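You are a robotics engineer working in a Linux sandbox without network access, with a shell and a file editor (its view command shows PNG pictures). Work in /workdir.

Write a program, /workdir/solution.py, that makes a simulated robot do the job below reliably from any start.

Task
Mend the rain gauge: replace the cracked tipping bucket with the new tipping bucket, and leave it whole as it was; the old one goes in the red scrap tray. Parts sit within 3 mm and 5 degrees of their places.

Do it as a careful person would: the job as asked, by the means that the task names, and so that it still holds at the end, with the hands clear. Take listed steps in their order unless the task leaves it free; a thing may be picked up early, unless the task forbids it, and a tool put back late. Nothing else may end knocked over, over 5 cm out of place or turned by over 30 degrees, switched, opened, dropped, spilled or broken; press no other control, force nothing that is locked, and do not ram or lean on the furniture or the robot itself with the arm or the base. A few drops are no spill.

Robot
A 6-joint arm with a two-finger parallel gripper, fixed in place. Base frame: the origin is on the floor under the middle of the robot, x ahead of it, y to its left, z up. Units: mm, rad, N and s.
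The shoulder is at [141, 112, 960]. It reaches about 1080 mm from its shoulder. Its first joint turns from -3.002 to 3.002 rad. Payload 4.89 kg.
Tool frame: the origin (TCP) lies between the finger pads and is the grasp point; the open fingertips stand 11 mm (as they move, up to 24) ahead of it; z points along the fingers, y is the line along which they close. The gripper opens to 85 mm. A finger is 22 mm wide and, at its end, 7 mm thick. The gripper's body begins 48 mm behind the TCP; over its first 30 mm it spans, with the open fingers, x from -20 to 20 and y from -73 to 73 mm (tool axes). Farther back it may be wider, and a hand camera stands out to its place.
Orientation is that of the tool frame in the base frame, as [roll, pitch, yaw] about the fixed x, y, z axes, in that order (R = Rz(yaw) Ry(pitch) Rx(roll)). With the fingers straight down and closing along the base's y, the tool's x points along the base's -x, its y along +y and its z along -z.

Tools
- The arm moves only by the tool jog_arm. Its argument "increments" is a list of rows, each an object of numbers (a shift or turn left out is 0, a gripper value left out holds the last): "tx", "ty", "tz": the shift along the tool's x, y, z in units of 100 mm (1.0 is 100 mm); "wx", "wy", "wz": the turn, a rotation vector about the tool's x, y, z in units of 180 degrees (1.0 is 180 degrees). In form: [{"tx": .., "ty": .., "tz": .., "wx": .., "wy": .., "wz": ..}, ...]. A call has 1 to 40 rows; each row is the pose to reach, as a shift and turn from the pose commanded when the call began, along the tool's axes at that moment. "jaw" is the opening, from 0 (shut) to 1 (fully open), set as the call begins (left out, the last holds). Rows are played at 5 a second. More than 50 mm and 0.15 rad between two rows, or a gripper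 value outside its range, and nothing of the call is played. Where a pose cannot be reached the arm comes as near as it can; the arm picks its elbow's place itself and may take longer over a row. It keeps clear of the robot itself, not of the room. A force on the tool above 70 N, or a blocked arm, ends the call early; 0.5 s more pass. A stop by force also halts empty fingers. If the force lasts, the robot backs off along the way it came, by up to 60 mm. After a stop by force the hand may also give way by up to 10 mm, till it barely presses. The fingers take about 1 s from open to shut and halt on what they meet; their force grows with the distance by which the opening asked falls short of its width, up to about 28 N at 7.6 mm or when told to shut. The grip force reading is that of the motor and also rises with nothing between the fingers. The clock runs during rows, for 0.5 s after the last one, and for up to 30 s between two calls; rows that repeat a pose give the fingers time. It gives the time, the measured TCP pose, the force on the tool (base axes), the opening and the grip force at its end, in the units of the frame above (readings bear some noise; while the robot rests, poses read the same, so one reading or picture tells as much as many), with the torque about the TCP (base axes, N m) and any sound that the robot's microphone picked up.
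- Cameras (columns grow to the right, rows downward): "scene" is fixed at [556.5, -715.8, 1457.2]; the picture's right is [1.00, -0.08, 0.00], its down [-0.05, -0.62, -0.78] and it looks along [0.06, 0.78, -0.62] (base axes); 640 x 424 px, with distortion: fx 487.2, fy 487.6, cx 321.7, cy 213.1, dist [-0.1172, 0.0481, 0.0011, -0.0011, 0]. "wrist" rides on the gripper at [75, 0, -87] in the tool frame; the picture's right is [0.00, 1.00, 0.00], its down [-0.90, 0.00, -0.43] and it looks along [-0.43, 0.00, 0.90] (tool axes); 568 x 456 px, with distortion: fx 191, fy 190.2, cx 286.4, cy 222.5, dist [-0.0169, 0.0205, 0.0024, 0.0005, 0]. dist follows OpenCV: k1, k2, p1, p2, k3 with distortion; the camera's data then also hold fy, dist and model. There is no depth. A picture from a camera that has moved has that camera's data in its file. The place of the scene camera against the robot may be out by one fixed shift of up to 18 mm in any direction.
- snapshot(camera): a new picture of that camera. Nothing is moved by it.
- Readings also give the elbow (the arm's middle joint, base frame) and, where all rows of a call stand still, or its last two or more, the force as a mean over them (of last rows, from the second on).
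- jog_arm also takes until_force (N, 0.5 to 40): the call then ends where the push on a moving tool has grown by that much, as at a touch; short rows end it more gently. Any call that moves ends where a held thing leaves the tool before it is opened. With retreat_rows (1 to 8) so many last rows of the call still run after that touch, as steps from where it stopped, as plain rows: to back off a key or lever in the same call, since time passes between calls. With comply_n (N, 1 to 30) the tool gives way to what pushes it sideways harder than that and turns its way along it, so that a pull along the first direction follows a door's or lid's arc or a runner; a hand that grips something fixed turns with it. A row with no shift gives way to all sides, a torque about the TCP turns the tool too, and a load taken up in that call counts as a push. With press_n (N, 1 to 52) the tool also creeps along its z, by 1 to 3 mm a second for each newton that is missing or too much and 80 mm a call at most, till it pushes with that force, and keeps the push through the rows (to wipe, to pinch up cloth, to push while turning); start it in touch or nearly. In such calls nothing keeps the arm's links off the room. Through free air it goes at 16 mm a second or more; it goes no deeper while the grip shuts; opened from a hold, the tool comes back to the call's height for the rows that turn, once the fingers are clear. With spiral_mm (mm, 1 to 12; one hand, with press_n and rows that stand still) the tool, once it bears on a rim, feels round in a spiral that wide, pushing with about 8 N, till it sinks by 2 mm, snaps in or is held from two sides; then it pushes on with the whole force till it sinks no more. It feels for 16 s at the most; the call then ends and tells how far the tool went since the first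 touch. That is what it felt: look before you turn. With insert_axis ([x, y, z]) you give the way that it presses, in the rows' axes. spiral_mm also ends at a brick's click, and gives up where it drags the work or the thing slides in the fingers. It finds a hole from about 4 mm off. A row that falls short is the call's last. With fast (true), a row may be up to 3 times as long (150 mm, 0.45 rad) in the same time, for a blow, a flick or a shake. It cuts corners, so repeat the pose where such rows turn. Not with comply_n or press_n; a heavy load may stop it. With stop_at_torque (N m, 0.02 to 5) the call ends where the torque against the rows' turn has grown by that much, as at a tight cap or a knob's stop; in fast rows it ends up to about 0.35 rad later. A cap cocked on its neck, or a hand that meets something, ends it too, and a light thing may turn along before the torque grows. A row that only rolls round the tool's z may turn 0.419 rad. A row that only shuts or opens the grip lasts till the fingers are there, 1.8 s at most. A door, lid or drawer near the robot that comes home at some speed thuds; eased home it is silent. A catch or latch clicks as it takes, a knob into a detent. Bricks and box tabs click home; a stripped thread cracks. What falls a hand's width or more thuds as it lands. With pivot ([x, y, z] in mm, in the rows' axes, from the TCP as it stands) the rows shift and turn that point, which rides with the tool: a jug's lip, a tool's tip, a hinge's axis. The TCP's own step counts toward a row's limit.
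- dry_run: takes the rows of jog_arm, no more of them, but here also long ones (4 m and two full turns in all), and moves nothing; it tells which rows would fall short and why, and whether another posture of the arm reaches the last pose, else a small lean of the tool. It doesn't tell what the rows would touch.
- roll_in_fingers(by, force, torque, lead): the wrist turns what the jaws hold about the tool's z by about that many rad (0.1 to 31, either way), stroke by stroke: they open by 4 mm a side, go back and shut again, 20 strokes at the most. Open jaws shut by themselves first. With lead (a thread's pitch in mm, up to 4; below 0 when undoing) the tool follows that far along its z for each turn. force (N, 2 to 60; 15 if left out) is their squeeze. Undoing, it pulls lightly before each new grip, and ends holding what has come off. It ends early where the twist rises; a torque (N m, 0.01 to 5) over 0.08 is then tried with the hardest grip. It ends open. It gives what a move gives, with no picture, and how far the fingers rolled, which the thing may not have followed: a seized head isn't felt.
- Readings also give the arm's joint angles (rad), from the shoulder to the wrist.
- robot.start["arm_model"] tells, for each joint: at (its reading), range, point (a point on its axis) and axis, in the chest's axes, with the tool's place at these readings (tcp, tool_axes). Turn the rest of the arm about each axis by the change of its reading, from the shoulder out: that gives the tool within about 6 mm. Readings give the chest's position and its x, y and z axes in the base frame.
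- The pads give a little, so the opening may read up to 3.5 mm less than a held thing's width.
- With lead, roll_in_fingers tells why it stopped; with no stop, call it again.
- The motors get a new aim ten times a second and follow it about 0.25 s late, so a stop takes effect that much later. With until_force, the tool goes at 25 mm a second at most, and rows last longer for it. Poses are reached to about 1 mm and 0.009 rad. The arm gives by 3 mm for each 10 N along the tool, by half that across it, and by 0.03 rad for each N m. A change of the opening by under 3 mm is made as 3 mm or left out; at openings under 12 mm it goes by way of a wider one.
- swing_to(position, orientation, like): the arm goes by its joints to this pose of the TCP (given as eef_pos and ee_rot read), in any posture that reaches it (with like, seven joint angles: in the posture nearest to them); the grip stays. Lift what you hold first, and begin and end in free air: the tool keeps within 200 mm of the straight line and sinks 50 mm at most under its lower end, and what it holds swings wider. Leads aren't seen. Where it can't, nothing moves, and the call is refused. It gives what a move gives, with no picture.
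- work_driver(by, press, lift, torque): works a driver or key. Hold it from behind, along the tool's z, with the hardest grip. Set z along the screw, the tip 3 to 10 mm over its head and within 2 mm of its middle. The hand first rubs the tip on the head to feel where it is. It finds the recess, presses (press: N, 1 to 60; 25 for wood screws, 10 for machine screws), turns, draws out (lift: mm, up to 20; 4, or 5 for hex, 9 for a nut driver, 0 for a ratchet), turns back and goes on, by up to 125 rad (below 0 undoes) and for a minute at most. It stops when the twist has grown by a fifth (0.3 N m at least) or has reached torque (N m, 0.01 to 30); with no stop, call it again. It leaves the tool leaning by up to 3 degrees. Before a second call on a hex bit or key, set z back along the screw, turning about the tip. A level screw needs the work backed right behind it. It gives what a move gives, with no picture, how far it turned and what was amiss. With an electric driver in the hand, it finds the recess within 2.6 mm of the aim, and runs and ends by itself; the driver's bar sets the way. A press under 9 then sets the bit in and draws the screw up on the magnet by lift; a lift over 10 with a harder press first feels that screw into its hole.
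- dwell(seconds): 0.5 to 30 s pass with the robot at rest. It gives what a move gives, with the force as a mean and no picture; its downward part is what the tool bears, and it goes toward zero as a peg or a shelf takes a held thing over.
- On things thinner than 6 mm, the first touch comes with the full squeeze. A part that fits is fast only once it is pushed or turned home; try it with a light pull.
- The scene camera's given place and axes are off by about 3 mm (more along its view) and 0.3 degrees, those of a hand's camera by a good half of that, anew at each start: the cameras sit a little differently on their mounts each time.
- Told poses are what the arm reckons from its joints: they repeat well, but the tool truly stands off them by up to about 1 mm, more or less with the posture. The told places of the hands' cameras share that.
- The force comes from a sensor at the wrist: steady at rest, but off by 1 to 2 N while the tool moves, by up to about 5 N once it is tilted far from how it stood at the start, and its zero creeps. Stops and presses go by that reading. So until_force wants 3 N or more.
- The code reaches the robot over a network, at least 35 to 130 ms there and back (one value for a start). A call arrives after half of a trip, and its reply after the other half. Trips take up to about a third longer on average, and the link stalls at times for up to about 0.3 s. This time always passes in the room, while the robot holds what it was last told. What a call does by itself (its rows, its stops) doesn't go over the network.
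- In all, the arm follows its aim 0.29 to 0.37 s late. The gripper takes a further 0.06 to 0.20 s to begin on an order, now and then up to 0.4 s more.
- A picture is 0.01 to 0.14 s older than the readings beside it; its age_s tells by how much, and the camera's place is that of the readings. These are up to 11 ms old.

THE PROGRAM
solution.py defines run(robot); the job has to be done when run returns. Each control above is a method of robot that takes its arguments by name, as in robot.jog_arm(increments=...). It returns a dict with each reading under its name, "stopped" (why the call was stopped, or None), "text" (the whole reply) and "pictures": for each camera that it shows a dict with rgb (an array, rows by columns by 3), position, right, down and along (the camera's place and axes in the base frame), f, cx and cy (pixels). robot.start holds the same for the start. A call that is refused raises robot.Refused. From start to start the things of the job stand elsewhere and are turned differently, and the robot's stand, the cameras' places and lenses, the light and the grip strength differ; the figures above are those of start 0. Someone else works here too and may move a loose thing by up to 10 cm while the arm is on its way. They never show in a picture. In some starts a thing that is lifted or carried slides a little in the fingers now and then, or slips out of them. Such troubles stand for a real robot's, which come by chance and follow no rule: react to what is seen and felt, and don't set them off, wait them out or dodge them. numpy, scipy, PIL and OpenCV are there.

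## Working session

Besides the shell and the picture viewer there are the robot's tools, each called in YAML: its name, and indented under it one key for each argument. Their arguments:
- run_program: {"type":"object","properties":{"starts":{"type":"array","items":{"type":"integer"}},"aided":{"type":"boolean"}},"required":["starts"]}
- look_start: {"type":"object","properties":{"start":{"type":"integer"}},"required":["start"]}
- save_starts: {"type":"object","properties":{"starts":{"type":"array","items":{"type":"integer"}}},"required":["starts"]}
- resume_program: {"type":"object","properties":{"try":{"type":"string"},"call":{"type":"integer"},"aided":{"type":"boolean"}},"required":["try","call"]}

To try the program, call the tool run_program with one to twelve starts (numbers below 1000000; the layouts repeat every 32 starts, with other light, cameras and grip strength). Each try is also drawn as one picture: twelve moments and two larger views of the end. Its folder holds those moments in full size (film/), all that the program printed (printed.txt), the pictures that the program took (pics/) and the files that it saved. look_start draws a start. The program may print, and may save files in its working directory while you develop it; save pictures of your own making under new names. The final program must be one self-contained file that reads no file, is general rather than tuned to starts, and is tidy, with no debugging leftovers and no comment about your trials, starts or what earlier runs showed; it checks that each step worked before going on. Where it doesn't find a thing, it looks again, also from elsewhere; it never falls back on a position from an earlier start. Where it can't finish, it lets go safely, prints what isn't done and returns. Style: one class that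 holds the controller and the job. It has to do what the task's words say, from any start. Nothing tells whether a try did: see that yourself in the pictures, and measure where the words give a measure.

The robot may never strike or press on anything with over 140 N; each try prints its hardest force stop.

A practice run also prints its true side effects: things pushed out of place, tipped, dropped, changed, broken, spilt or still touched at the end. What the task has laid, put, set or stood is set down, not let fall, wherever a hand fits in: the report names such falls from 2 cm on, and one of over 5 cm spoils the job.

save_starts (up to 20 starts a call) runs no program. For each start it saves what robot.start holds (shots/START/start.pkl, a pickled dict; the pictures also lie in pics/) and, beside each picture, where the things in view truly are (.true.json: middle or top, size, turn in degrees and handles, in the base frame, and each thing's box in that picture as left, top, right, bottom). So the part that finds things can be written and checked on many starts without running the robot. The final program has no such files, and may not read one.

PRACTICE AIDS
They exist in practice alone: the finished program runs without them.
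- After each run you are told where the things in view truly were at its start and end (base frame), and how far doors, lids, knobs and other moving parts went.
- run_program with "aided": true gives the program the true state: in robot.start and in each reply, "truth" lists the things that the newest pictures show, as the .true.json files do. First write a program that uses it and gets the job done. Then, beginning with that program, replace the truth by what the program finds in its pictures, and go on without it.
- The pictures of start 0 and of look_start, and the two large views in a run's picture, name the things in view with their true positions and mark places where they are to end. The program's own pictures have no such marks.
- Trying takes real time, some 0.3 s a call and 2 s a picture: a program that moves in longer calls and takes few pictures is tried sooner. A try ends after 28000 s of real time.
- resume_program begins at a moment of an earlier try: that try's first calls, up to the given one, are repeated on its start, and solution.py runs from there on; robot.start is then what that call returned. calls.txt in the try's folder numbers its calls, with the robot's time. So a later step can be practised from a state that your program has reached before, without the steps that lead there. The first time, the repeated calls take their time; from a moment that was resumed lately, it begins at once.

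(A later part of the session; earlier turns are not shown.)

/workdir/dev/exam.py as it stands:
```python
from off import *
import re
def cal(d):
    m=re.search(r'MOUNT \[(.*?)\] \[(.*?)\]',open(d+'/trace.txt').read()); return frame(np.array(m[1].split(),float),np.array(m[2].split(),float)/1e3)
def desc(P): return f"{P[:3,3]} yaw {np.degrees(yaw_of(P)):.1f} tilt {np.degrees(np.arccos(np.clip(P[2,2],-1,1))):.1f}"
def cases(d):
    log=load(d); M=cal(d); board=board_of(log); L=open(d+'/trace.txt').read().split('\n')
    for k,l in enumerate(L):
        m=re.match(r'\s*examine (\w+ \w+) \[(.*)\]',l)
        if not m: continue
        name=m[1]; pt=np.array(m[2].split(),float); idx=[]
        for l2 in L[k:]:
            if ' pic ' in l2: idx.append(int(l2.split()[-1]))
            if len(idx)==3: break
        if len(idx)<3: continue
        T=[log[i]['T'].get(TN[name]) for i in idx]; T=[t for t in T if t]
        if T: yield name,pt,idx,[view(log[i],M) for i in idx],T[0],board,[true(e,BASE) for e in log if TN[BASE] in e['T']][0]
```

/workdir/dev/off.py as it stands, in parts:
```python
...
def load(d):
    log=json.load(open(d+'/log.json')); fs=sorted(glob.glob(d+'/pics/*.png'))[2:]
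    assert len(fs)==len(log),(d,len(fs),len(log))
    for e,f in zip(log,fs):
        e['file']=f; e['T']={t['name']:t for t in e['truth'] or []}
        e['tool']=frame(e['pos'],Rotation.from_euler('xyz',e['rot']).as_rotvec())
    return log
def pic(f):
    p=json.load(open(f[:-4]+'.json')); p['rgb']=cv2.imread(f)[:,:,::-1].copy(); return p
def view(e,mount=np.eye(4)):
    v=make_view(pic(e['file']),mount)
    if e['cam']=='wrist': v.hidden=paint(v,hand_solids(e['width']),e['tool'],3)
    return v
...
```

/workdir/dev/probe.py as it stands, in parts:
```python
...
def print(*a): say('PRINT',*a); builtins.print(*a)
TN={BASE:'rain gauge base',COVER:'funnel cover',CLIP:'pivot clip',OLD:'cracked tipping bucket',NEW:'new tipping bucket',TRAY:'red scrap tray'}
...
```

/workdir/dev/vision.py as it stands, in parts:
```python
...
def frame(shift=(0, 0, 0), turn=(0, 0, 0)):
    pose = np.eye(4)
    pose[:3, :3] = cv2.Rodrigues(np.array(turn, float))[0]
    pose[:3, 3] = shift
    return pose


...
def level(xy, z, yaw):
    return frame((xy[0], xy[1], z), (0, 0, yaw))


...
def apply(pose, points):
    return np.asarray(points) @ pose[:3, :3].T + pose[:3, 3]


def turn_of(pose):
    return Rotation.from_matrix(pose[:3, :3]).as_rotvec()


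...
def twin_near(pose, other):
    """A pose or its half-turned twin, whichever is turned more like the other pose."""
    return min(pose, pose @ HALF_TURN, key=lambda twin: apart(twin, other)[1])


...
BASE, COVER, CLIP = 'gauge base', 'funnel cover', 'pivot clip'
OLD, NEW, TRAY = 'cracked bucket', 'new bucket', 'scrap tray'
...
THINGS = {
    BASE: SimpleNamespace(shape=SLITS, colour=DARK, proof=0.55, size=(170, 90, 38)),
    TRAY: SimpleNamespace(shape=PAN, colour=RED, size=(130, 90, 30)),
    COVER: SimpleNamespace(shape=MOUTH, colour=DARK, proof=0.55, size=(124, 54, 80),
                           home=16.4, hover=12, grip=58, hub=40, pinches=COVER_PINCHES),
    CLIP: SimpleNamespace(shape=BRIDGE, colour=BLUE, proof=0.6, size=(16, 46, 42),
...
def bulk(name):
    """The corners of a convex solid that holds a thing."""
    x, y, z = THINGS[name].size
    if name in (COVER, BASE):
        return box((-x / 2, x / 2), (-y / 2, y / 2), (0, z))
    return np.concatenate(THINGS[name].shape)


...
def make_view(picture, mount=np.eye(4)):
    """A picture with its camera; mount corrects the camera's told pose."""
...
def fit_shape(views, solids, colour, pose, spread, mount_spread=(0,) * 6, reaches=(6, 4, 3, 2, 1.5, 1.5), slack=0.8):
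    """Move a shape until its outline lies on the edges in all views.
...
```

View /tmp/m.png

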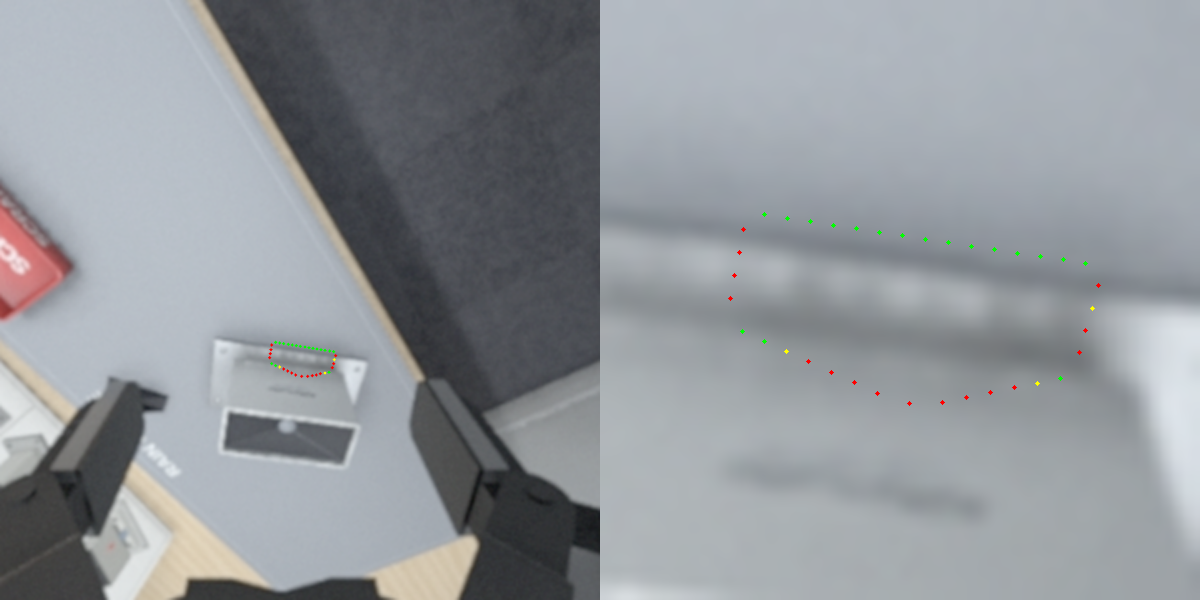

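```bash
cd /workdir && cat > /tmp/h.py <<'EOF'
import glob,re,numpy as np
from collections import Counter
P=r'<(\S+?),(\S+?),(\S+) y(\S+) t([\d.]+)(v?)>'
T=r'TRUE \[(\S+), (\S+), (\S+)\] z\[(\S+), (\S+)\] y(\S+) t(\S+)'
C=Counter()
for d in sorted(g for a in '017 022 023 025 026 027 028 030'.split() for g in glob.glob('runs/'+a+'*')):
    try: L=[l.strip() for l in open(d+'/trace.txt')]
    except Exception: continue
    tool=None; fits=[]; rec=False
    for l in L:
        m=re.match(r'#\d+ t=\S+ '+P,l)
        if m: tool=list(map(float,m.groups()[:5])); fits=[]
        if l.startswith('fit'): fits.append(l.split()[1])
        if l.startswith('recover'): rec=True
        if l.startswith('pick'): rec=False
        m=re.match(r'HOLD (\w+ \w+) \[(.*?)\] \[(.*?)\] '+P+' '+T,l)
        if m and not rec:
            g=m.groups(); n=g[0]; h=np.array(g[1].split(),float); r=np.array(g[2].split(),float); TT=float(g[-1]); t=float(g[7]); lo=float(g[-4])
            C[n]+=1
            if abs(TT-tool[4])>2 or abs(r[1])>2 or len(fits)>1: print(d[5:],n,'hold',h,'pitch',r[1],'tool lean',tool[4],'true tilt',TT,'true hang',round(tool[2]-lo,1),fits if len(fits)<12 else max(fits))
print(C)
EOF
python3 /tmp/h.py | cut -c1-200
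```

```text
017_start34 new bucket hold [ 5.000e-02 -1.000e-02  3.551e+01] pitch 0.04 tool lean 0.1 true tilt 0.0 true hang 35.2 0.79
017_start36 new bucket hold [ 5.700e-01 -1.000e-02  3.555e+01] pitch 0.15 tool lean 0.1 true tilt 0.0 true hang 35.3 0.81
017_start41 new bucket hold [-2.00e-02  1.20e-01  3.59e+01] pitch -0.09 tool lean 0.2 true tilt 0.0 true hang 35.7 0.84
017_start42 pivot clip hold [ 0.31  0.14 33.25] pitch 0.04 tool lean 0.2 true tilt 0.0 true hang 32.2 0.83
017_start42 new bucket hold [-0.06  0.   35.7 ] pitch -0.11 tool lean 0.4 true tilt 0.0 true hang 35.0 0.60
017_start43 new bucket hold [ 0.29  0.   35.8 ] pitch 0.11 tool lean 0.1 true tilt 0.0 true hang 35.4 0.79
022_start46 new bucket hold [ 0.38 -0.04 36.19] pitch 0.19 tool lean 0.5 true tilt 1.0 true hang 35.7 ['1.00', '0.85', '0.99']
022_start46 funnel cover hold [ 4.000e-01 -3.000e-02  5.909e+01] pitch 0.55 tool lean 0.4 true tilt 0.0 true hang 59.0 ['0.92', '0.92', '1.00']
022_start47 funnel cover hold [-1.33 -0.08 70.25] pitch -1.14 tool lean 0.2 true tilt 0.0 true hang 71.3 ['0.00', '0.26', '0.01', '0.54', '0.30', '0.01', '1.00']
022_start47 pivot clip hold [ 1.04 -0.08 43.04] pitch -0.23 tool lean 0.1 true tilt 0.0 true hang 43.5 ['0.13', '0.00', '0.05', '0.07', '0.75', '0.17', '0.98']
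022_start47 new bucket hold [-0.04 -0.11 35.76] pitch 0.16 tool lean 0.2 true tilt 0.0 true hang 36.1 ['1.00', '1.00', '1.00']
022_start47 funnel cover hold [-1.31 -0.1  61.63] pitch -0.32 tool lean 0.2 true tilt 0.0 true hang 62.4 ['0.94', '0.94', '1.00']
022_start48 pivot clip hold [-0.18  0.01 -7.8 ] pitch -0.13 tool lean 0.2 true tilt 180.0 true hang 133.5 []
022_start48 pivot clip hold [-0.18  0.01 -7.8 ] pitch -0.13 tool lean 0.3 true tilt 180.0 true hang 134.3 []
022_start48 pivot clip hold [ 1.431e+01 -1.000e-02 -1.530e+00] pitch 0.23 tool lean 45.0 true tilt 180.0 true hang 73.1 []
022_start48 pivot clip hold [ 1.431e+01 -1.000e-02 -1.530e+00] pitch 0.23 tool lean 45.0 true tilt 180.0 true hang 73.5 []
022_start48 pivot clip hold [14.05 -0.65 39.62] pitch 45.02 tool lean 45.0 true tilt 90.0 true hang 81.0 []
022_start48 pivot clip hold [14.05 -0.65 39.62] pitch 45.02 tool lean 45.2 true tilt 90.0 true hang 80.9 []
022_start48 new bucket hold [ 0.62  0.1  35.55] pitch 0.16 tool lean 0.1 true tilt 0.0 true hang 35.7 ['1.00', '1.00', '1.00']
022_start48 funnel cover hold [ 1.100e-01 -2.000e-02  5.812e+01] pitch -0.25 tool lean 0.2 true tilt 0.0 true hang 58.8 ['0.93', '0.93', '1.00']
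022_start49 cracked bucket hold [ 1.48  0.12 35.33] pitch 2.33 tool lean 0.7 true tilt 1.0 true hang 39.5 ['0.99']
022_start49 new bucket hold [-0.26  0.11 36.84] pitch -0.4 tool lean 0.1 true tilt 0.0 true hang 36.2 ['1.00', '1.00', '0.99']
022_start49 funnel cover hold [-8.000e-02  2.000e-02  5.861e+01] pitch 0.18 tool lean 0.1 true tilt 180.0 true hang 58.2 ['1.00']
022_start49 funnel cover hold [-1.55  0.07 63.62] pitch -0.96 tool lean 0.1 true tilt 180.0 true hang 64.7 ['0.04', '0.91', '1.00']
022_start49 funnel cover hold [-1.260e+00  6.000e-02  6.421e+01] pitch -0.66 tool lean 0.1 true tilt 180.0 true hang 65.2 ['1.00']
022_start49 funnel cover hold [-9.800e-01  6.000e-02  6.441e+01] pitch -0.45 tool lean 0.1 true tilt 180.0 true hang 64.6 ['1.00']
022_start49 funnel cover hold [-8.000e-01  5.000e-02  6.453e+01] pitch -0.32 tool lean 0.2 true tilt 180.0 true hang 65.4 ['1.00']
022_start49 funnel cover hold [-6.600e-01  6.000e-02  6.463e+01] pitch -0.22 tool lean 0.2 true tilt 180.0 true hang 64.8 ['1.00']
022_start49 funnel cover hold [-5.900e-01  5.000e-02  6.469e+01] pitch -0.17 tool lean 0.2 true tilt 180.0 true hang 64.6 ['1.00']
022_start49 funnel cover hold [-5.400e-01  6.000e-02  6.468e+01] pitch -0.15 tool lean 0.2 true tilt 180.0 true hang 64.6 ['1.00']
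022_start51 new bucket hold [-0.49  0.04 35.57] pitch 0.21 tool lean 0.2 true tilt 0.0 true hang 35.8 ['0.99', '0.99', '1.00']
022_start51 funnel cover hold [-3.500e-01 -1.000e-02  5.854e+01] pitch -0.22 tool lean 6.1 true tilt 6.0 true hang 64.6 ['0.94', '0.94', '1.00']
022_start56 new bucket hold [ 0.24  0.09 35.72] pitch 0.35 tool lean 0.3 true tilt 0.0 true hang 36.3 1.00
022_start56 funnel cover hold [-0.08  0.13 58.38] pitch -0.22 tool lean 0.1 true tilt 0.0 true hang 58.6 ['0.93', '0.93', '1.00']
022_start58 new bucket hold [ 0.61 -0.16 35.63] pitch 0.12 tool lean 0.0 true tilt 0.0 true hang 35.1 ['1.00', '1.00', '0.93']
022_start58 funnel cover hold [ 0.67 -0.   58.35] pitch 0.05 tool lean 4.3 true tilt 4.0 true hang 61.3 ['0.94', '0.94', '1.00']
022_start59 new bucket hold [-1.000e-02 -1.400e-01  3.588e+01] pitch -0.05 tool lean 0.1 true tilt 0.0 true hang 36.2 ['1.00', '1.00', '1.00']
022_start59 funnel cover hold [ 0.25 -0.13 57.38] pitch -0.06 tool lean 0.1 true tilt 0.0 true hang 56.9 ['0.93', '0.93', '1.00']
022_start60 cracked bucket hold [-0.15  0.06 34.96] pitch 0.48 tool lean 0.3 true tilt 0.0 true hang 36.1 0.80
022_start60 new bucket hold [-1.000e-02  1.300e-01  3.574e+01] pitch -0.28 tool lean 0.1 true tilt 0.0 true hang 36.2 ['1.00', '1.00', '0.91']
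022_start60 funnel cover hold [ 2.100e-01 -1.000e-02  5.795e+01] pitch -0.18 tool lean 0.1 true tilt 0.0 true hang 57.6 ['0.93', '0.93', '1.00']
022_start61 cracked bucket hold [ 2.14  0.24 35.73] pitch 9.17 tool lean 0.2 true tilt 9.0 true hang 41.6 ['0.78', '0.50', '1.00']
022_start61 cracked bucket hold [ 2.35  0.26 35.09] pitch 8.75 tool lean 0.2 true tilt 8.0 true hang 41.5 ['1.00']
022_start61 cracked bucket hold [ 2.74  0.27 34.86] pitch 9.32 tool lean 9.2 true tilt 1.0 true hang 36.6 ['1.00']
022_start61 new bucket hold [ 0.2   0.31 36.31] pitch -0.35 tool lean 0.1 true tilt 0.0 true hang 35.6 ['1.00', '1.00', '0.96']
022_start61 funnel cover hold [-0.31  0.17 58.04] pitch -0.32 tool lean 0.1 true tilt 0.0 true hang 58.2 ['0.94', '0.94', '1.00']
023_start62 cracked bucket hold [-20.32   0.18  26.25] pitch -149.18 tool lean 1.3 true tilt 149.0 true hang 122.0 []
023_start62 cracked bucket hold [-20.32   0.18  26.25] pitch -149.18 tool lean 0.1 true tilt 149.0 true hang 122.1 []
023_start62 cracked bucket hold [11.03  0.19 38.7 ] pitch -0.02 tool lean 45.3 true tilt 149.0 true hang 124.8 []
023_start62 cracked bucket hold [11.03  0.19 38.7 ] pitch -0.02 tool lean 44.9 true tilt 149.0 true hang 125.4 []
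023_start62 new bucket hold [-0.12  0.19 35.46] pitch -0.02 tool lean 0.1 true tilt 0.0 true hang 35.2 ['1.00', '1.00', '0.95']
023_start62 pivot clip hold [ 0.18  0.07 32.51] pitch -0.18 tool lean 0.1 true tilt 0.0 true hang 32.7 ['0.95', '0.95', '0.93']
023_start62 funnel cover hold [-6.000e-02  1.000e-02  5.932e+01] pitch 0.25 tool lean 0.0 true tilt 0.0 true hang 59.6 ['0.94', '0.94', '1.00']
023_start64 new bucket hold [-0.73  0.15 36.09] pitch -0.29 tool lean 0.1 true tilt 0.0 true hang 36.0 ['1.00', '1.00', '1.00']
023_start64 pivot clip hold [-0.9   0.17 32.43] pitch -0.52 tool lean 0.1 true tilt 0.0 true hang 32.6 ['0.95', '0.95', '0.86']
023_start64 funnel cover hold [-0.52  0.38 58.45] pitch -0.55 tool lean 0.4 true tilt 1.0 true hang 59.1 ['0.94', '0.94', '1.00']
023_start65 funnel cover hold [-0.23 -0.2  82.22] pitch -0.13 tool lean 0.0 true tilt 0.0 true hang 83.3 0.98
023_start65 new bucket hold [ 0.29 -0.19 39.75] pitch -0.03 tool lean 0.2 true tilt 1.0 true hang 41.3 ['1.00', '1.00', '1.00']
023_start65 pivot clip hold [-1.000e-02 -1.400e-01  3.282e+01] pitch 0.44 tool lean 0.2 true tilt 0.0 true hang 31.9 ['0.95', '0.95', '0.88']
023_start65 funnel cover hold [-0.2  -0.34 58.58] pitch -0.18 tool lean 0.1 true tilt 0.0 true hang 58.9 ['0.94', '0.94', '1.00']
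023_start66 new bucket hold [ 7.97 -0.23  6.86] pitch 81.39 tool lean 10.0 true tilt 107.0 true hang 101.3 []
023_start66 new bucket hold [ 7.97 -0.23  6.86] pitch 81.39 tool lean 16.8 true tilt 107.0 true hang 100.9 []
023_start66 new bucket hold [ 7.14 -0.17 10.68] pitch 55.18 tool lean 44.9 true tilt 109.0 true hang 64.1 []
023_start66 new bucket hold [ 7.14 -0.17 10.68] pitch 55.18 tool lean 45.0 true tilt 109.0 true hang 64.3 []
023_start66 new bucket hold [ 0.48  0.21 38.77] pitch 0.11 tool lean 0.3 true tilt 1.0 true hang 39.7 ['1.00', '1.00', '0.99']
023_start66 funnel cover hold [-0.69  0.1  62.52] pitch -0.58 tool lean 0.1 true tilt 0.0 true hang 63.3 ['0.95', '0.95', '1.00']
023_start67 new bucket hold [ 0.45 -0.07 35.41] pitch 0.13 tool lean 1.8 true tilt 2.0 true hang 37.0 1.00
023_start67 pivot clip hold [-4.000e-02  1.000e-02  3.257e+01] pitch -0.44 tool lean 2.0 true tilt 2.0 true hang 33.9 ['0.93', '0.93', '0.89']
023_start67 funnel cover hold [-9.100e-01 -5.000e-02  5.886e+01] pitch -0.14 tool lean 3.0 true tilt 3.0 true hang 61.8 ['0.94', '0.94', '1.00']
023_start68 new bucket hold [-0.57 -0.09 35.47] pitch 0.02 tool lean 0.3 true tilt 0.0 true hang 35.8 ['1.00', '1.00', '1.00']
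023_start68 funnel cover hold [-0.38 -0.15 58.41] pitch -0.01 tool lean 0.1 true tilt 0.0 true hang 59.0 ['0.94', '0.94', '1.00']
023_start69 new bucket hold [1.000e-02 1.700e-01 3.623e+01] pitch 0.09 tool lean 0.2 true tilt 0.0 true hang 35.6 ['1.00', '1.00', '1.00']
023_start69 pivot clip hold [2.400e-01 3.000e-02 3.169e+01] pitch -0.24 tool lean 0.1 true tilt 0.0 true hang 31.8 0.85
023_start69 pivot clip hold [ 0.25  0.09 31.12] pitch -1.33 tool lean 0.1 true tilt 0.0 true hang 31.3 0.92
023_start69 new bucket hold [ 0.21  0.11 35.74] pitch -0.09 tool lean 0.0 true tilt 0.0 true hang 35.7 ['1.00', '1.00', '1.00']
023_start69 funnel cover hold [ 0.21  0.1  58.12] pitch 0.29 tool lean 0.2 true tilt 0.0 true hang 59.0 ['0.94', '0.94', '1.00']
023_start70 new bucket hold [-0.23  0.08 36.29] pitch 0.03 tool lean 0.1 true tilt 0.0 true hang 36.2 ['1.00', '1.00', '1.00']
023_start70 funnel cover hold [-0.19 -0.06 58.35] pitch -0.16 tool lean 0.1 true tilt 0.0 true hang 58.6 ['0.95', '0.95', '1.00']
023_start71 pivot clip hold [-7.000e-02  2.000e-02  3.231e+01] pitch -0.1 tool lean 0.2 true tilt 0.0 true hang 31.8 0.74
023_start71 new bucket hold [-1.300e-01 -2.000e-02  3.663e+01] pitch -0.17 tool lean 0.2 true tilt 0.0 true hang 35.6 ['1.00', '1.00', '0.95']
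023_start71 pivot clip hold [ 0.29  0.04 32.49] pitch 0.26 tool lean 0.4 true tilt 0.0 true hang 31.8 0.85
023_start72 new bucket hold [ 0.41 -0.15 35.99] pitch 0.0 tool lean 0.1 true tilt 0.0 true hang 36.6 ['1.00', '1.00', '1.00']
023_start72 funnel cover hold [ 0.37 -0.19 58.36] pitch -0.27 tool lean 0.1 true tilt 0.0 true hang 58.0 ['0.94', '0.94', '1.00']
023_start73 new bucket hold [-0.17 -0.3  36.34] pitch -0.06 tool lean 0.4 true tilt 0.0 true hang 35.8 ['1.00', '1.00', '0.93']
023_start73 pivot clip hold [ 0.   -0.26 32.69] pitch -0.11 tool lean 0.2 true tilt 0.0 true hang 32.7 ['0.95', '0.95', '0.92']
023_start73 pivot clip hold [-19.19   0.24   8.4 ] pitch -69.33 tool lean 0.2 true tilt 90.0 true hang 131.8 []
023_start73 pivot clip hold [-19.19   0.24   8.4 ] pitch -69.33 tool lean 0.2 true tilt 90.0 true hang 130.7 []
023_start73 pivot clip hold [13.76 -0.56 23.36] pitch 34.86 tool lean 45.2 true tilt 90.0 true hang 89.7 []
023_start73 pivot clip hold [13.76 -0.56 23.36] pitch 34.86 tool lean 44.7 true tilt 90.0 true hang 90.4 []
023_start73 pivot clip hold [-1.15 -0.17 32.7 ] pitch -0.64 tool lean 0.7 true tilt 0.0 true hang 32.2 ['0.94', '0.94', '0.93']
023_start73 funnel cover hold [-0.43 -0.24 58.4 ] pitch -0.33 tool lean 0.2 true tilt 0.0 true hang 58.2 ['0.94', '0.94', '1.00']
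025_start202 new bucket hold [ 0.21 -0.53 36.97] pitch -0.12 tool lean 0.2 true tilt 1.0 true hang 36.4 1.00
025_start202 pivot clip hold [-0.19 -0.27 32.82] pitch 0.07 tool lean 17.2 true tilt 17.0 true hang 38.7 ['0.80', '0.80', '0.97']
025_start202 funnel cover hold [ 0.13 -0.22 58.3 ] pitch 0.02 tool lean 0.1 true tilt 0.0 true hang 58.4 ['0.94', '0.94', '1.00']
025_start203 new bucket hold [-0.22  0.11 35.97] pitch -0.08 tool lean 0.0 true tilt 0.0 true hang 35.3 1.00
025_start203 pivot clip hold [-1.70e-01 -1.00e-02  3.32e+01] pitch -0.08 tool lean 0.1 true tilt 0.0 true hang 32.4 ['0.94', '0.94', '0.99']
025_start203 funnel cover hold [-0.44 -0.06 59.07] pitch 0.1 tool lean 0.1 true tilt 0.0 true hang 58.4 ['0.94', '0.94', '1.00']
025_start204 new bucket hold [-0.48 -0.14 35.81] pitch 0.01 tool lean 0.3 true tilt 0.0 true hang 35.5 1.00
025_start204 pivot clip hold [-0.29 -0.14 32.59] pitch -0.09 tool lean 0.1 true tilt 0.0 true hang 32.0 ['0.94', '0.94', '0.93']
025_start204 funnel cover hold [-0.31 -0.3  59.17] pitch -0.21 tool lean 0.2 true tilt 0.0 true hang 58.4 ['0.94', '0.94', '1.00']
025_start205 new bucket hold [ 0.3  -0.43 35.98] pitch -0.08 tool lean 0.1 true tilt 0.0 true hang 35.2 ['1.00', '1.00', '0.99']
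025_start205 pivot clip hold [ 0.55 -0.35 33.21] pitch 0.12 tool lean 0.1 true tilt 0.0 true hang 32.9 ['0.94', '0.94', '0.97']
025_start205 funnel cover hold [-0.58 -0.31 58.76] pitch -0.06 tool lean 0.0 true tilt 0.0 true hang 59.1 ['0.94', '0.94', '1.00']
025_start206 new bucket hold [ 0.47  0.16 36.81] pitch -0.07 tool lean 0.4 true tilt 0.0 true hang 36.5 ['1.00', '1.00', '0.99']
025_start206 pivot clip hold [2.000e-02 9.000e-02 3.245e+01] pitch -0.16 tool lean 0.2 true tilt 0.0 true hang 32.2 ['0.95', '0.95', '0.98']
025_start206 funnel cover hold [-0.53  0.19 59.17] pitch -0.0 tool lean 0.2 true tilt 0.0 true hang 59.2 ['0.94', '0.94', '1.00']
025_start207 new bucket hold [-0.27 -0.13 36.18] pitch 0.09 tool lean 0.1 true tilt 0.0 true hang 35.5 ['0.96', '0.96', '1.00']
025_start207 pivot clip hold [-0.08 -0.22 34.47] pitch -0.31 tool lean 0.1 true tilt 0.0 true hang 34.4 ['0.91', '0.91', '0.92']
025_start207 funnel cover hold [-1.000e-02 -3.100e-01  5.846e+01] pitch 0.25 tool lean 0.1 true tilt 0.0 true hang 58.2 ['0.91', '0.91', '1.00']
025_start208 new bucket hold [-0.19 -0.07 35.2 ] pitch 0.21 tool lean 0.1 true tilt 0.0 true hang 34.9 1.00
025_start208 pivot clip hold [ 0.16 -0.04 32.29] pitch -0.19 tool lean 0.1 true tilt 0.0 true hang 32.1 ['0.93', '0.93', '0.97']
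025_start208 funnel cover hold [-0.23  0.07 57.67] pitch -0.08 tool lean 0.0 true tilt 0.0 true hang 57.3 ['0.94', '0.94', '1.00']
025_start209 cracked bucket hold [ 0.84  0.08 33.42] pitch 2.21 tool lean 0.6 true tilt 1.0 true hang 36.5 ['0.99']
025_start209 new bucket hold [ 0.18 -0.06 36.5 ] pitch -0.14 tool lean 0.2 true tilt 0.0 true hang 35.7 ['1.00', '1.00', '1.00']
025_start209 pivot clip hold [-5.00e-02  1.00e-02  3.19e+01] pitch -0.88 tool lean 0.0 true tilt 0.0 true hang 32.0 ['0.02', '0.94', '0.92']
025_start209 funnel cover hold [-6.500e-01 -3.000e-02  5.874e+01] pitch 0.03 tool lean 0.2 true tilt 0.0 true hang 58.4 ['0.93', '0.93', '1.00']
025_start210 new bucket hold [-0.11 -0.28 35.68] pitch 0.27 tool lean 0.1 true tilt 0.0 true hang 36.2 ['1.00', '1.00', '1.00']
025_start210 pivot clip hold [-0.51 -0.3  32.4 ] pitch -0.15 tool lean 0.1 true tilt 0.0 true hang 32.3 ['0.94', '0.94', '0.97']
025_start210 funnel cover hold [-0.36 -0.47 58.07] pitch -0.0 tool lean 0.3 true tilt 0.0 true hang 58.4 ['0.93', '0.93', '1.00']
025_start211 new bucket hold [-0.46 -0.25 36.42] pitch -0.64 tool lean 0.1 true tilt 0.0 true hang 36.0 ['1.00', '1.00', '0.99']
025_start211 pivot clip hold [-0.12 -0.1  32.6 ] pitch -0.16 tool lean 5.2 true tilt 5.0 true hang 33.2 ['0.94', '0.94', '0.95']
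025_start211 funnel cover hold [-0.68 -0.14 58.64] pitch -0.04 tool lean 5.9 true tilt 6.0 true hang 65.0 ['0.94', '0.94', '1.00']
025_start212 cracked bucket hold [ 0.82  0.39 34.49] pitch 1.07 tool lean 0.2 true tilt 0.0 true hang 36.3 0.81
025_start212 cracked bucket hold [ 1.2   0.39 34.14] pitch 1.62 tool lean 1.0 true tilt 1.0 true hang 37.0 0.80
025_start212 new bucket hold [-0.95  0.33 37.92] pitch -0.23 tool lean 0.1 true tilt 0.0 true hang 37.6 ['1.00', '1.00', '0.99']
025_start212 pivot clip hold [ 0.56  0.3  32.63] pitch 0.27 tool lean 0.1 true tilt 0.0 true hang 32.4 ['0.12', '0.95', '0.97']
025_start212 funnel cover hold [-1.83  0.33 71.5 ] pitch -1.77 tool lean 0.2 true tilt 0.0 true hang 72.1 ['0.01', '0.63', '0.00', '0.53', '0.26', '0.00', '1.00']
025_start212 funnel cover hold [-1.31  0.35 72.33] pitch -1.3 tool lean 0.2 true tilt 0.0 true hang 71.7 ['0.31', '0.94', '1.00']
025_start213 pivot clip hold [-4.900e-01 -1.000e-02  3.264e+01] pitch -0.28 tool lean 0.0 true tilt 0.0 true hang 31.9 ['0.82', '0.55', '0.75', '0.96']
025_start213 new bucket hold [ 8.000e-02 -2.000e-02  3.594e+01] pitch -0.07 tool lean 0.1 true tilt 0.0 true hang 35.9 1.00
025_start213 pivot clip hold [ 0.35 -0.12 32.36] pitch -0.06 tool lean 0.2 true tilt 0.0 true hang 32.2 ['0.94', '0.94', '0.97']
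025_start213 funnel cover hold [-5.300e-01 -1.000e-02  5.933e+01] pitch 0.01 tool lean 0.2 true tilt 0.0 true hang 59.2 ['0.36', '0.94', '1.00']
026_start214 new bucket hold [-1.000e-02 -3.400e-01  3.516e+01] pitch 0.25 tool lean 0.0 true tilt 0.0 true hang 34.8 1.00
026_start214 pivot clip hold [ 0.52 -0.21 35.13] pitch -0.22 tool lean 0.1 true tilt 0.0 true hang 35.1 ['0.94', '0.94', '0.92']
026_start214 funnel cover hold [-1.45 -0.27 64.94] pitch -0.7 tool lean 0.0 true tilt 0.0 true hang 64.8 ['0.94', '0.94', '1.00']
026_start215 new bucket hold [-0.32 -0.21 36.63] pitch 0.16 tool lean 0.1 true tilt 0.0 true hang 36.0 ['1.00', '1.00', '0.99']
026_start215 new bucket hold [-0.61 -0.26 37.35] pitch 0.17 tool lean 0.2 true tilt 0.0 true hang 35.8 0.82
026_start215 pivot clip hold [-0.21 -0.08 32.61] pitch -0.15 tool lean 0.0 true tilt 0.0 true hang 32.2 ['0.94', '0.94', '0.98']
026_start215 funnel cover hold [-1.05 -0.08 58.09] pitch -0.26 tool lean 0.0 true tilt 0.0 true hang 58.8 ['0.01', '0.93', '1.00']
026_start216 new bucket hold [-6.000e-02 -2.000e-02  3.552e+01] pitch 0.16 tool lean 0.2 true tilt 0.0 true hang 35.7 1.00
026_start216 pivot clip hold [-0.09  0.05 32.97] pitch 0.36 tool lean 0.2 true tilt 0.0 true hang 32.3 ['0.95', '0.95', '0.96']
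026_start216 funnel cover hold [-1.40e-01 -5.00e-02  5.89e+01] pitch -0.11 tool lean 0.1 true tilt 0.0 true hang 58.4 ['0.94', '0.94', '1.00']
026_start217 new bucket hold [-0.15  0.43 35.08] pitch 0.81 tool lean 0.0 true tilt 0.0 true hang 35.6 ['1.00', '1.00', '0.99']
026_start217 pivot clip hold [-0.11  0.38 32.19] pitch -0.25 tool lean 0.2 true tilt 0.0 true hang 31.9 ['0.93', '0.93', '0.94']
026_start217 funnel cover hold [-0.07  0.25 58.  ] pitch -0.09 tool lean 0.1 true tilt 0.0 true hang 57.9 ['0.93', '0.93', '1.00']
026_start218 new bucket hold [-0.42  0.23 36.02] pitch -0.4 tool lean 0.0 true tilt 0.0 true hang 36.1 1.00
026_start218 pivot clip hold [-1.000e-01  3.000e-02  3.191e+01] pitch -0.39 tool lean 0.1 true tilt 0.0 true hang 32.0 ['0.95', '0.95', '0.87']
026_start218 funnel cover hold [-0.31  0.16 58.19] pitch -0.11 tool lean 3.0 true tilt 3.0 true hang 60.4 ['0.94', '0.94', '1.00']
026_start219 funnel cover hold [-1.92  0.18 67.02] pitch -0.93 tool lean 0.2 true tilt 0.0 true hang 68.0 ['0.56', '0.82', '0.01', '1.00']
026_start219 new bucket hold [ 0.52  0.2  38.4 ] pitch 0.86 tool lean 0.1 true tilt 0.0 true hang 40.0 ['1.00', '1.00', '1.00']
026_start219 pivot clip hold [-0.87  0.17 36.91] pitch 0.14 tool lean 0.1 true tilt 0.0 true hang 36.9 ['0.94', '0.94', '0.97']
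026_start219 funnel cover hold [ 0.25  0.16 58.1 ] pitch 0.22 tool lean 0.3 true tilt 0.0 true hang 58.0 ['0.94', '0.94', '1.00']
026_start220 new bucket hold [-1.1   0.1  35.68] pitch -0.25 tool lean 0.2 true tilt 0.0 true hang 35.2 ['1.00', '1.00', '0.94']
026_start220 pivot clip hold [ 0.65  0.29 32.05] pitch 0.24 tool lean 0.2 true tilt 0.0 true hang 32.3 ['0.94', '0.94', '0.98']
026_start220 funnel cover hold [-0.28  0.35 57.55] pitch -0.21 tool lean 0.1 true tilt 0.0 true hang 57.3 ['0.93', '0.93', '0.99']
026_start221 new bucket hold [ 0.69 -0.15 35.28] pitch 0.56 tool lean 0.1 true tilt 0.0 true hang 35.5 ['1.00', '1.00', '1.00']
026_start221 pivot clip hold [ 0.2  -0.23 32.45] pitch -0.16 tool lean 0.2 true tilt 0.0 true hang 32.5 ['0.94', '0.94', '0.92']
026_start221 funnel cover hold [-0.45 -0.29 58.83] pitch -0.19 tool lean 0.1 true tilt 0.0 true hang 58.6 ['0.94', '0.94', '1.00']
026_start222 new bucket hold [ 0.5  -0.09 34.92] pitch 0.62 tool lean 0.4 true tilt 1.0 true hang 35.6 ['1.00', '1.00', '0.96']
026_start222 pivot clip hold [-0.12 -0.25 32.68] pitch 0.04 tool lean 0.0 true tilt 0.0 true hang 32.7 ['0.94', '0.94', '0.96']
026_start222 funnel cover hold [-0.61 -0.23 57.83] pitch -0.11 tool lean 0.2 true tilt 0.0 true hang 58.7 ['0.79', '0.94', '1.00']
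026_start224 new bucket hold [-0.26 -0.21 35.13] pitch -0.91 tool lean 0.0 true tilt 0.0 true hang 35.5 1.00
026_start224 pivot clip hold [ 0.05 -0.25 32.31] pitch -0.05 tool lean 0.1 true tilt 0.0 true hang 32.2 ['0.94', '0.94', '0.89']
026_start224 funnel cover hold [-0.68 -0.32 58.05] pitch -0.34 tool lean 0.3 true tilt 0.0 true hang 58.7 ['0.95', '0.95', '1.00']
026_start225 new bucket hold [-0.4  -0.05 38.4 ] pitch -0.09 tool lean 0.2 true tilt 1.0 true hang 38.6 ['1.00', '1.00', '0.94']
026_start225 pivot clip hold [ 1.600e-01 -3.000e-02  3.258e+01] pitch -0.28 tool lean 0.3 true tilt 0.0 true hang 32.5 ['0.94', '0.94', '0.94']
026_start225 funnel cover hold [ 0.18  0.06 58.39] pitch -0.45 tool lean 0.4 true tilt 0.0 true hang 57.5 ['0.93', '0.93', '1.00']
027_start223 pivot clip hold [ 0.25  0.05 32.7 ] pitch 0.05 tool lean 0.1 true tilt 0.0 true hang 32.6 0.79
027_start223 new bucket hold [-0.22  0.   36.94] pitch -0.85 tool lean 6.8 true tilt 7.0 true hang 37.5 ['0.93', '0.93', '1.00']
027_start223 new bucket hold [-0.08  0.04 39.44] pitch -0.01 tool lean 0.5 true tilt 0.0 true hang 38.7 0.85
027_start223 pivot clip hold [3.000e-02 1.000e-01 3.272e+01] pitch 0.22 tool lean 0.1 true tilt 0.0 true hang 32.1 ['0.02', '0.95', '0.97']
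027_start223 funnel cover hold [-3.70e-01  1.00e-02  6.33e+01] pitch -0.52 tool lean 0.1 true tilt 0.0 true hang 62.9 ['0.02', '0.94', '1.00']
027_start226 new bucket hold [-0.13 -0.35 35.49] pitch 0.03 tool lean 0.1 true tilt 0.0 true hang 36.1 ['1.00', '1.00', '1.00']
027_start226 pivot clip hold [ 0.04 -0.24 32.65] pitch -0.45 tool lean 0.1 true tilt 0.0 true hang 32.6 ['0.94', '0.94', '0.94']
027_start226 funnel cover hold [ 0.09 -0.34 58.82] pitch -0.17 tool lean 0.1 true tilt 0.0 true hang 58.7 ['0.94', '0.94', '1.00']
027_start227 new bucket hold [-7.100e-01 -2.000e-02  3.561e+01] pitch -0.2 tool lean 2.2 true tilt 2.0 true hang 37.3 1.00
027_start227 pivot clip hold [ 0.5   0.16 31.57] pitch 0.25 tool lean 1.9 true tilt 2.0 true hang 32.2 ['0.94', '0.95', '0.94']
027_start227 funnel cover hold [-0.31  0.23 57.24] pitch -0.01 tool lean 3.1 true tilt 3.0 true hang 60.6 ['0.95', '0.95', '1.00']
027_start228 pivot clip hold [ 0.04 -0.28 32.56] pitch 0.09 tool lean 0.2 true tilt 0.0 true hang 32.9 0.90
027_start228 new bucket hold [-0.38 -0.12 35.31] pitch 0.07 tool lean 0.1 true tilt 0.0 true hang 35.2 ['1.00', '1.00', '1.00']
027_start228 pivot clip hold [ 0.75 -0.2  32.63] pitch -0.13 tool lean 0.1 true tilt 0.0 true hang 32.7 ['0.94', '0.94', '0.98']
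027_start228 funnel cover hold [-0.93 -0.28 58.34] pitch -0.36 tool lean 0.3 true tilt 0.0 true hang 58.4 ['0.93', '0.93', '1.00']
027_start229 pivot clip hold [ 0.25  0.21 31.39] pitch -0.57 tool lean 0.2 true tilt 0.0 true hang 32.4 0.79
027_start229 new bucket hold [ 0.22  0.18 35.1 ] pitch 0.06 tool lean 0.2 true tilt 1.0 true hang 34.8 1.00
027_start229 pivot clip hold [-0.47  0.39 32.41] pitch -0.17 tool lean 0.1 true tilt 0.0 true hang 32.2 ['0.94', '0.94', '0.93']
027_start229 funnel cover hold [-0.49  0.35 58.34] pitch -0.12 tool lean 0.1 true tilt 0.0 true hang 58.1 ['0.94', '0.94', '1.00']
027_start230 new bucket hold [-4.900e-01 -2.000e-02  3.659e+01] pitch -0.35 tool lean 0.2 true tilt 0.0 true hang 36.6 ['1.00', '1.00', '0.99']
027_start230 pivot clip hold [-3.700e-01  3.000e-02  3.252e+01] pitch -0.13 tool lean 0.1 true tilt 0.0 true hang 32.3 ['0.95', '0.95', '0.94']
027_start230 funnel cover hold [ 0.15  0.06 59.06] pitch -0.03 tool lean 0.1 true tilt 0.0 true hang 58.3 ['0.94', '0.94', '1.00']
028_start231 new bucket hold [-0.08  0.1  35.59] pitch -0.19 tool lean 0.1 true tilt 0.0 true hang 35.5 ['0.96', '0.96', '0.93']
028_start231 new bucket hold [ 0.2   0.05 40.08] pitch 0.19 tool lean 0.2 true tilt 0.0 true hang 40.5 0.84
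028_start231 pivot clip hold [ 0.1   0.1  32.86] pitch 0.18 tool lean 0.1 true tilt 0.0 true hang 32.7 ['0.94', '0.94', '0.95']
028_start231 funnel cover hold [-1.21  0.16 58.96] pitch -0.37 tool lean 0.3 true tilt 0.0 true hang 58.6 ['0.93', '0.93', '1.00']
028_start232 new bucket hold [ 0.08  0.39 37.79] pitch 0.09 tool lean 0.1 true tilt 0.0 true hang 38.2 ['1.00', '1.00', '1.00']
028_start232 pivot clip hold [ 0.34  0.21 32.66] pitch -0.1 tool lean 0.1 true tilt 0.0 true hang 32.1 ['0.95', '0.95', '0.97']
028_start232 funnel cover hold [-0.6   0.3  71.19] pitch -0.46 tool lean 0.1 true tilt 0.0 true hang 71.6 ['0.53', '0.27', '0.00', '0.77', '0.39', '0.01', '1.00']
028_start232 funnel cover hold [-0.41  0.28 71.73] pitch -0.21 tool lean 0.3 true tilt 0.0 true hang 72.0 ['0.94', '0.94', '1.00']
028_start233 new bucket hold [ 0.4  -0.21 34.67] pitch 1.05 tool lean 0.1 true tilt 0.0 true hang 35.1 ['1.00', '1.00', '0.95']
028_start233 pivot clip hold [-0.3  -0.3  32.98] pitch -0.14 tool lean 0.3 true tilt 0.0 true hang 32.7 ['0.94', '0.94', '0.91']
028_start233 funnel cover hold [-0.2  -0.49 58.34] pitch -0.05 tool lean 0.2 true tilt 0.0 true hang 57.6 ['0.94', '0.94', '1.00']
028_start234 new bucket hold [ 0.41 -0.4  35.29] pitch 0.26 tool lean 0.1 true tilt 0.0 true hang 34.8 1.00
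028_start234 pivot clip hold [-0.05 -0.27 31.75] pitch -0.17 tool lean 17.1 true tilt 17.0 true hang 37.8 ['0.88', '0.88', '0.98']
028_start234 funnel cover hold [-0.24 -0.21 57.49] pitch -0.35 tool lean 0.4 true tilt 0.0 true hang 58.1 ['0.94', '0.94', '1.00']
028_start235 new bucket hold [-0.29  0.29 35.49] pitch 0.03 tool lean 0.1 true tilt 0.0 true hang 35.3 1.00
028_start235 pivot clip hold [-0.07  0.33 32.68] pitch -0.21 tool lean 0.1 true tilt 0.0 true hang 32.2 ['0.93', '0.93', '0.97']
028_start235 funnel cover hold [-0.54  0.3  58.54] pitch -0.36 tool lean 0.3 true tilt 0.0 true hang 58.6 ['0.94', '0.94', '1.00']
028_start236 new bucket hold [-1.900e-01 -2.000e-02  3.583e+01] pitch -0.19 tool lean 0.2 true tilt 1.0 true hang 35.9 0.97
028_start236 pivot clip hold [ 1.000e-02 -9.000e-02  3.263e+01] pitch 0.01 tool lean 0.1 true tilt 0.0 true hang 32.7 ['0.04', '0.94', '0.95']
028_start236 funnel cover hold [-0.16  0.07 58.31] pitch 0.04 tool lean 0.2 true tilt 0.0 true hang 58.4 ['0.94', '0.94', '1.00']
028_start237 new bucket hold [-1.000e-02 -4.000e-02  3.643e+01] pitch -0.54 tool lean 0.1 true tilt 0.0 true hang 35.6 ['1.00', '1.00', '0.97']
028_start237 pivot clip hold [-0.39  0.17 32.93] pitch -0.01 tool lean 0.1 true tilt 0.0 true hang 32.8 ['0.94', '0.94', '0.97']
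028_start237 funnel cover hold [ 0.19  0.18 58.39] pitch -0.03 tool lean 0.1 true tilt 0.0 true hang 58.7 ['0.09', '0.94', '1.00']
028_start238 pivot clip hold [-2.000e-02  2.800e-01  3.246e+01] pitch 0.07 tool lean 0.1 true tilt 0.0 true hang 32.6 0.89
028_start238 new bucket hold [-0.2   0.35 36.41] pitch -0.15 tool lean 0.3 true tilt 0.0 true hang 35.6 ['1.00', '1.00', '0.97']
028_start238 pivot clip hold [ 0.66  0.24 32.03] pitch 0.23 tool lean 0.3 true tilt 0.0 true hang 32.2 ['0.90', '0.90', '0.98']
028_start238 funnel cover hold [-0.26  0.38 58.55] pitch 0.19 tool lean 0.0 true tilt 0.0 true hang 58.3 ['0.04', '0.94', '1.00']
028_start239 new bucket hold [-7.600e-01 -2.000e-02  3.647e+01] pitch -0.24 tool lean 0.2 true tilt 0.0 true hang 35.9 ['1.00', '1.00', '0.96']
028_start239 pivot clip hold [ 0.05 -0.18 33.43] pitch 0.19 tool lean 0.2 true tilt 0.0 true hang 32.9 ['0.93', '0.93', '0.93']
028_start239 funnel cover hold [-3.000e-02 -1.900e-01  5.881e+01] pitch 0.15 tool lean 0.2 true tilt 1.0 true hang 58.9 ['0.71', '0.93', '1.00']
028_start240 new bucket hold [ 3.000e-02 -1.600e-01  3.628e+01] pitch -0.08 tool lean 0.1 true tilt 0.0 true hang 35.6 1.00
028_start240 pivot clip hold [-0.15 -0.05 32.63] pitch 0.42 tool lean 0.1 true tilt 0.0 true hang 32.0 ['0.94', '0.94', '0.93']
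028_start240 funnel cover hold [-1.15 -0.19 58.32] pitch -0.09 tool lean 0.1 true tilt 0.0 true hang 58.0 ['0.94', '0.94', '1.00']
028_start241 new bucket hold [-5.500e-01 -2.000e-02  3.729e+01] pitch -0.83 tool lean 0.2 true tilt 0.0 true hang 35.8 ['0.92', '0.92', '0.96']
028_start241 pivot clip hold [ 0.16  0.09 32.09] pitch 0.23 tool lean 0.1 true tilt 0.0 true hang 31.9 ['0.92', '0.92', '1.00']
028_start241 funnel cover hold [ 0.12 -0.   58.04] pitch -0.05 tool lean 0.2 true tilt 0.0 true hang 57.5 ['0.93', '0.93', '1.00']
028_start242 new bucket hold [ 0.51 -0.07 36.52] pitch -0.28 tool lean 0.1 true tilt 0.0 true hang 36.2 ['1.00', '1.00', '0.99']
028_start242 pivot clip hold [ 0.13  0.   35.94] pitch 0.05 tool lean 0.0 true tilt 0.0 true hang 35.9 ['0.95', '0.95', '0.94']
028_start242 funnel cover hold [-2.700e-01  3.000e-02  5.815e+01] pitch -0.04 tool lean 0.2 true tilt 0.0 true hang 57.5 ['0.94', '0.94', '1.00']
030_start231 funnel cover hold [-1.64 -0.22 91.93] pitch -2.2 tool lean 0.2 true tilt 0.0 true hang 95.6 0.83
030_start232 funnel cover hold [-0.59  0.47 89.25] pitch -0.52 tool lean 0.2 true tilt 0.0 true hang 90.7 0.89
030_start239 funnel cover hold [-1.610e+00 -1.000e-02  7.084e+01] pitch -1.82 tool lean 0.1 true tilt 0.0 true hang 71.8 ['0.02', '0.73', '0.03', '0.57', '0.82', '0.04', '1.00']
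030_start239 funnel cover hold [-2.48 -0.08 76.46] pitch -2.57 tool lean 0.1 true tilt 1.0 true hang 78.4 ['0.90']
030_start241 funnel cover hold [-7.12 -0.12 63.64] pitch -5.12 tool lean 0.4 true tilt 0.0 true hang 69.2 ['0.00', '0.85']
030_start241 funnel cover hold [-6.57 -0.17 64.98] pitch -4.45 tool lean 0.4 true tilt 0.0 true hang 69.7 ['0.93']
Counter({'pivot clip': 466, 'funnel cover': 457, 'new bucket': 292, 'cracked bucket': 208})
```

```bash
cd /workdir && cat > dev/holdtest.py <<'EOF'
from exam import *
import sys,pickle
from multiprocessing import Pool
DOWN=frame(turn=(np.pi,0,0))
def old(v,thing,hold):
    pinch = frame(apply(hold, (0, 0, 0.68 * thing.size[2]))) @ DOWN
    shape = [apply(inv(pinch) @ hold, solid) for solid in thing.shape]; best=None
    for slide, swing in product((0, -4, -8, -12, -17, -23, 4), (0, 0.15, -0.15)):
        fit = fit_shape([v], shape, thing.colour, v.tool @ pinch @ frame((0, 0, slide), (0, swing, 0)), (1, 0.4, 3, 0.002, 0.05, 0.004))
        if best is None or fit.support > max(best.support + 0.1, 0.8): best = fit
        if best.support > 0.85: break
    return (inv(v.tool) @ best.pose @ inv(pinch) @ hold if best.support>0.7 else hold),best.support
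def new(v,thing,hold,sx=0.5,sp=0.006):
    pinch = frame(apply(hold, (0, 0, 0.68 * thing.size[2]))) @ DOWN
    shape = [apply(inv(pinch) @ hold, solid) for solid in thing.shape]; best=None
    for swing, slide in product((0, 0.15, -0.15),(0, -4, -8, -12, -17, -23, -30, -37, 4)):
        fit = fit_shape([v], shape, thing.colour, v.tool @ pinch @ frame((0, 0, slide), (0, swing, 0)), (sx, 0.4, 8, 0.002, 0.05 if swing else sp, 0.004))
        if best is None or fit.support > max(best.support + 0.1, 0.8): best = fit
        if best.support > 0.85: break
    return (inv(v.tool) @ best.pose @ inv(pinch) @ hold if best.support>0.7 else hold),best.support
V={'old':old,'new':new,'n3':lambda *a:new(*a,sx=0.25,sp=0.004)}
def one(d):
    out=[]
    try: log=load(d); M=cal(d)
    except Exception: return out
    lens=np.mean([inv(e['tool'])@make_view(pic(e['file'])).told for e in log if e['cam']=='wrist'][:25],0); lens=frame(lens[:3,3],turn_of(lens))
    L=[l.strip() for l in open(d+'/trace.txt')]; holds=None; last=None; spot=None; pick=False
    for l in L:
        if ' pic ' in l: last=int(l.split()[-1])
        if l.startswith('pick'): pick=True
        if l.startswith('recover'): pick=False; holds=None
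        m=re.match(r'SPOT \w+ \w+ <(\S+?),(\S+?),(\S+) y(\S+)',l)
        if m: spot=level((float(m[1]),float(m[2])),float(m[3]),np.radians(float(m[4])))
        if l.startswith('grip') and pick:
            name=' '.join(l.split()[1:3]); e=log[last]; tool=make_view(pic(e['file'])).told@inv(lens)
            h=inv(tool)@twin_near(spot,tool@DOWN); h=frame(h[:3,3]*(1,0,1),turn_of(h@DOWN)*(0,1,0))@DOWN; holds={k:h for k in V}; n=0
        if l.startswith('HOLD') and holds:
            e=log[last]; T=e['T'].get(TN[name]); v=view(e,M); v.tool=v.told@inv(lens); row={}
            if not T: continue
            for k,f in V.items():
                holds[k],s=f(v,THINGS[name],holds[k]); P=v.tool@holds[k]; c=apply(P,bulk(name) if name!=COVER else bulk(name)); mid=apply(P,(0,0,THINGS[name].size[2]/2))
                ex=(mid-T['centre'])@P[:3,0]; ez=mid[2]-np.mean(T['foot_top_z']) if T['tilt']<2 else np.nan
                row[k]=(ex,ez,np.degrees(turn_of(holds[k]@DOWN)[1]),s)
            out.append((d[5:],last,name,row))
    return out
if __name__=='__main__':
    ds=sorted(g for a in sys.argv[1:] for g in glob.glob('runs/'+a+'*'))
    R=sum(Pool(2).map(one,ds),[]); pickle.dump(R,open('/tmp/hold.pkl','wb'))
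    for name in (COVER,CLIP,OLD,NEW):
        for k in V:
            A=np.array([r[3][k] for r in R if r[2]==name])
            print(name,k,len(A),'mean',np.nanmean(A,0),'sd',np.nanstd(A,0),'max',np.nanmax(abs(A[:,:3]),0),'low',(A[:,3]<0.85).sum(),(A[:,3]<0.7).sum())
EOF
time OMP_NUM_THREADS=1 PYTHONPATH=$PYTHONPATH:dev python3 dev/holdtest.py 025 026 028 030
```

```text
funnel cover old 233 mean [-0.44  0.06 -0.13  0.99] sd [0.55 3.48 0.36 0.08] max [ 1.96 36.91  2.77] low 2 2
funnel cover new 233 mean [-0.33 -0.38  0.02  1.  ] sd [0.5  0.37 0.15 0.01] max [1.65 1.27 0.41] low 0 0
funnel cover n3 233 mean [-0.26 -0.3   0.03  1.  ] sd [0.51 0.4  0.15 0.01] max [1.52 1.9  0.46] low 0 0
pivot clip old 216 mean [-0.42 -0.24 -0.17  0.95] sd [0.55 0.37 0.31 0.02] max [1.96 1.48 1.8 ] low 0 0
pivot clip new 216 mean [-0.3  -0.15 -0.02  0.95] sd [0.55 0.32 0.1  0.03] max [1.92 1.   0.26] low 3 0
pivot clip n3 216 mean [-0.22 -0.07 -0.01  0.94] sd [0.56 0.31 0.1  0.03] max [1.95 0.91 0.23] low 3 0
cracked bucket old 109 mean [0.11 1.18 1.1  0.98] sd [0.59 0.62 0.45 0.03] max [1.51 3.04 2.22] low 2 0
cracked bucket new 109 mean [-0.2   0.32  0.46  0.96] sd [0.58 0.79 1.   0.06] max [1.84 3.09 3.75] low 7 0
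cracked bucket n3 109 mean [-0.25  0.14  0.24  0.96] sd [0.56 0.75 0.78 0.07] max [1.88 2.66 3.17] low 10 0
new bucket old 139 mean [-0.52 -0.43  0.01  0.94] sd [0.62 0.66 0.51 0.1 ] max [1.7  4.11 4.23] low 15 7
new bucket new 139 mean [-0.43 -0.25  0.03  0.94] sd [0.58 0.37 0.15 0.1 ] max [1.61 1.31 0.34] low 15 8
new bucket n3 139 mean [-0.32 -0.06  0.04  0.94] sd [0.57 0.3  0.15 0.1 ] max [1.55 0.9  0.35] low 15 8
real	1m24.060s
user	2m42.858s
sys	0m1.112s
```

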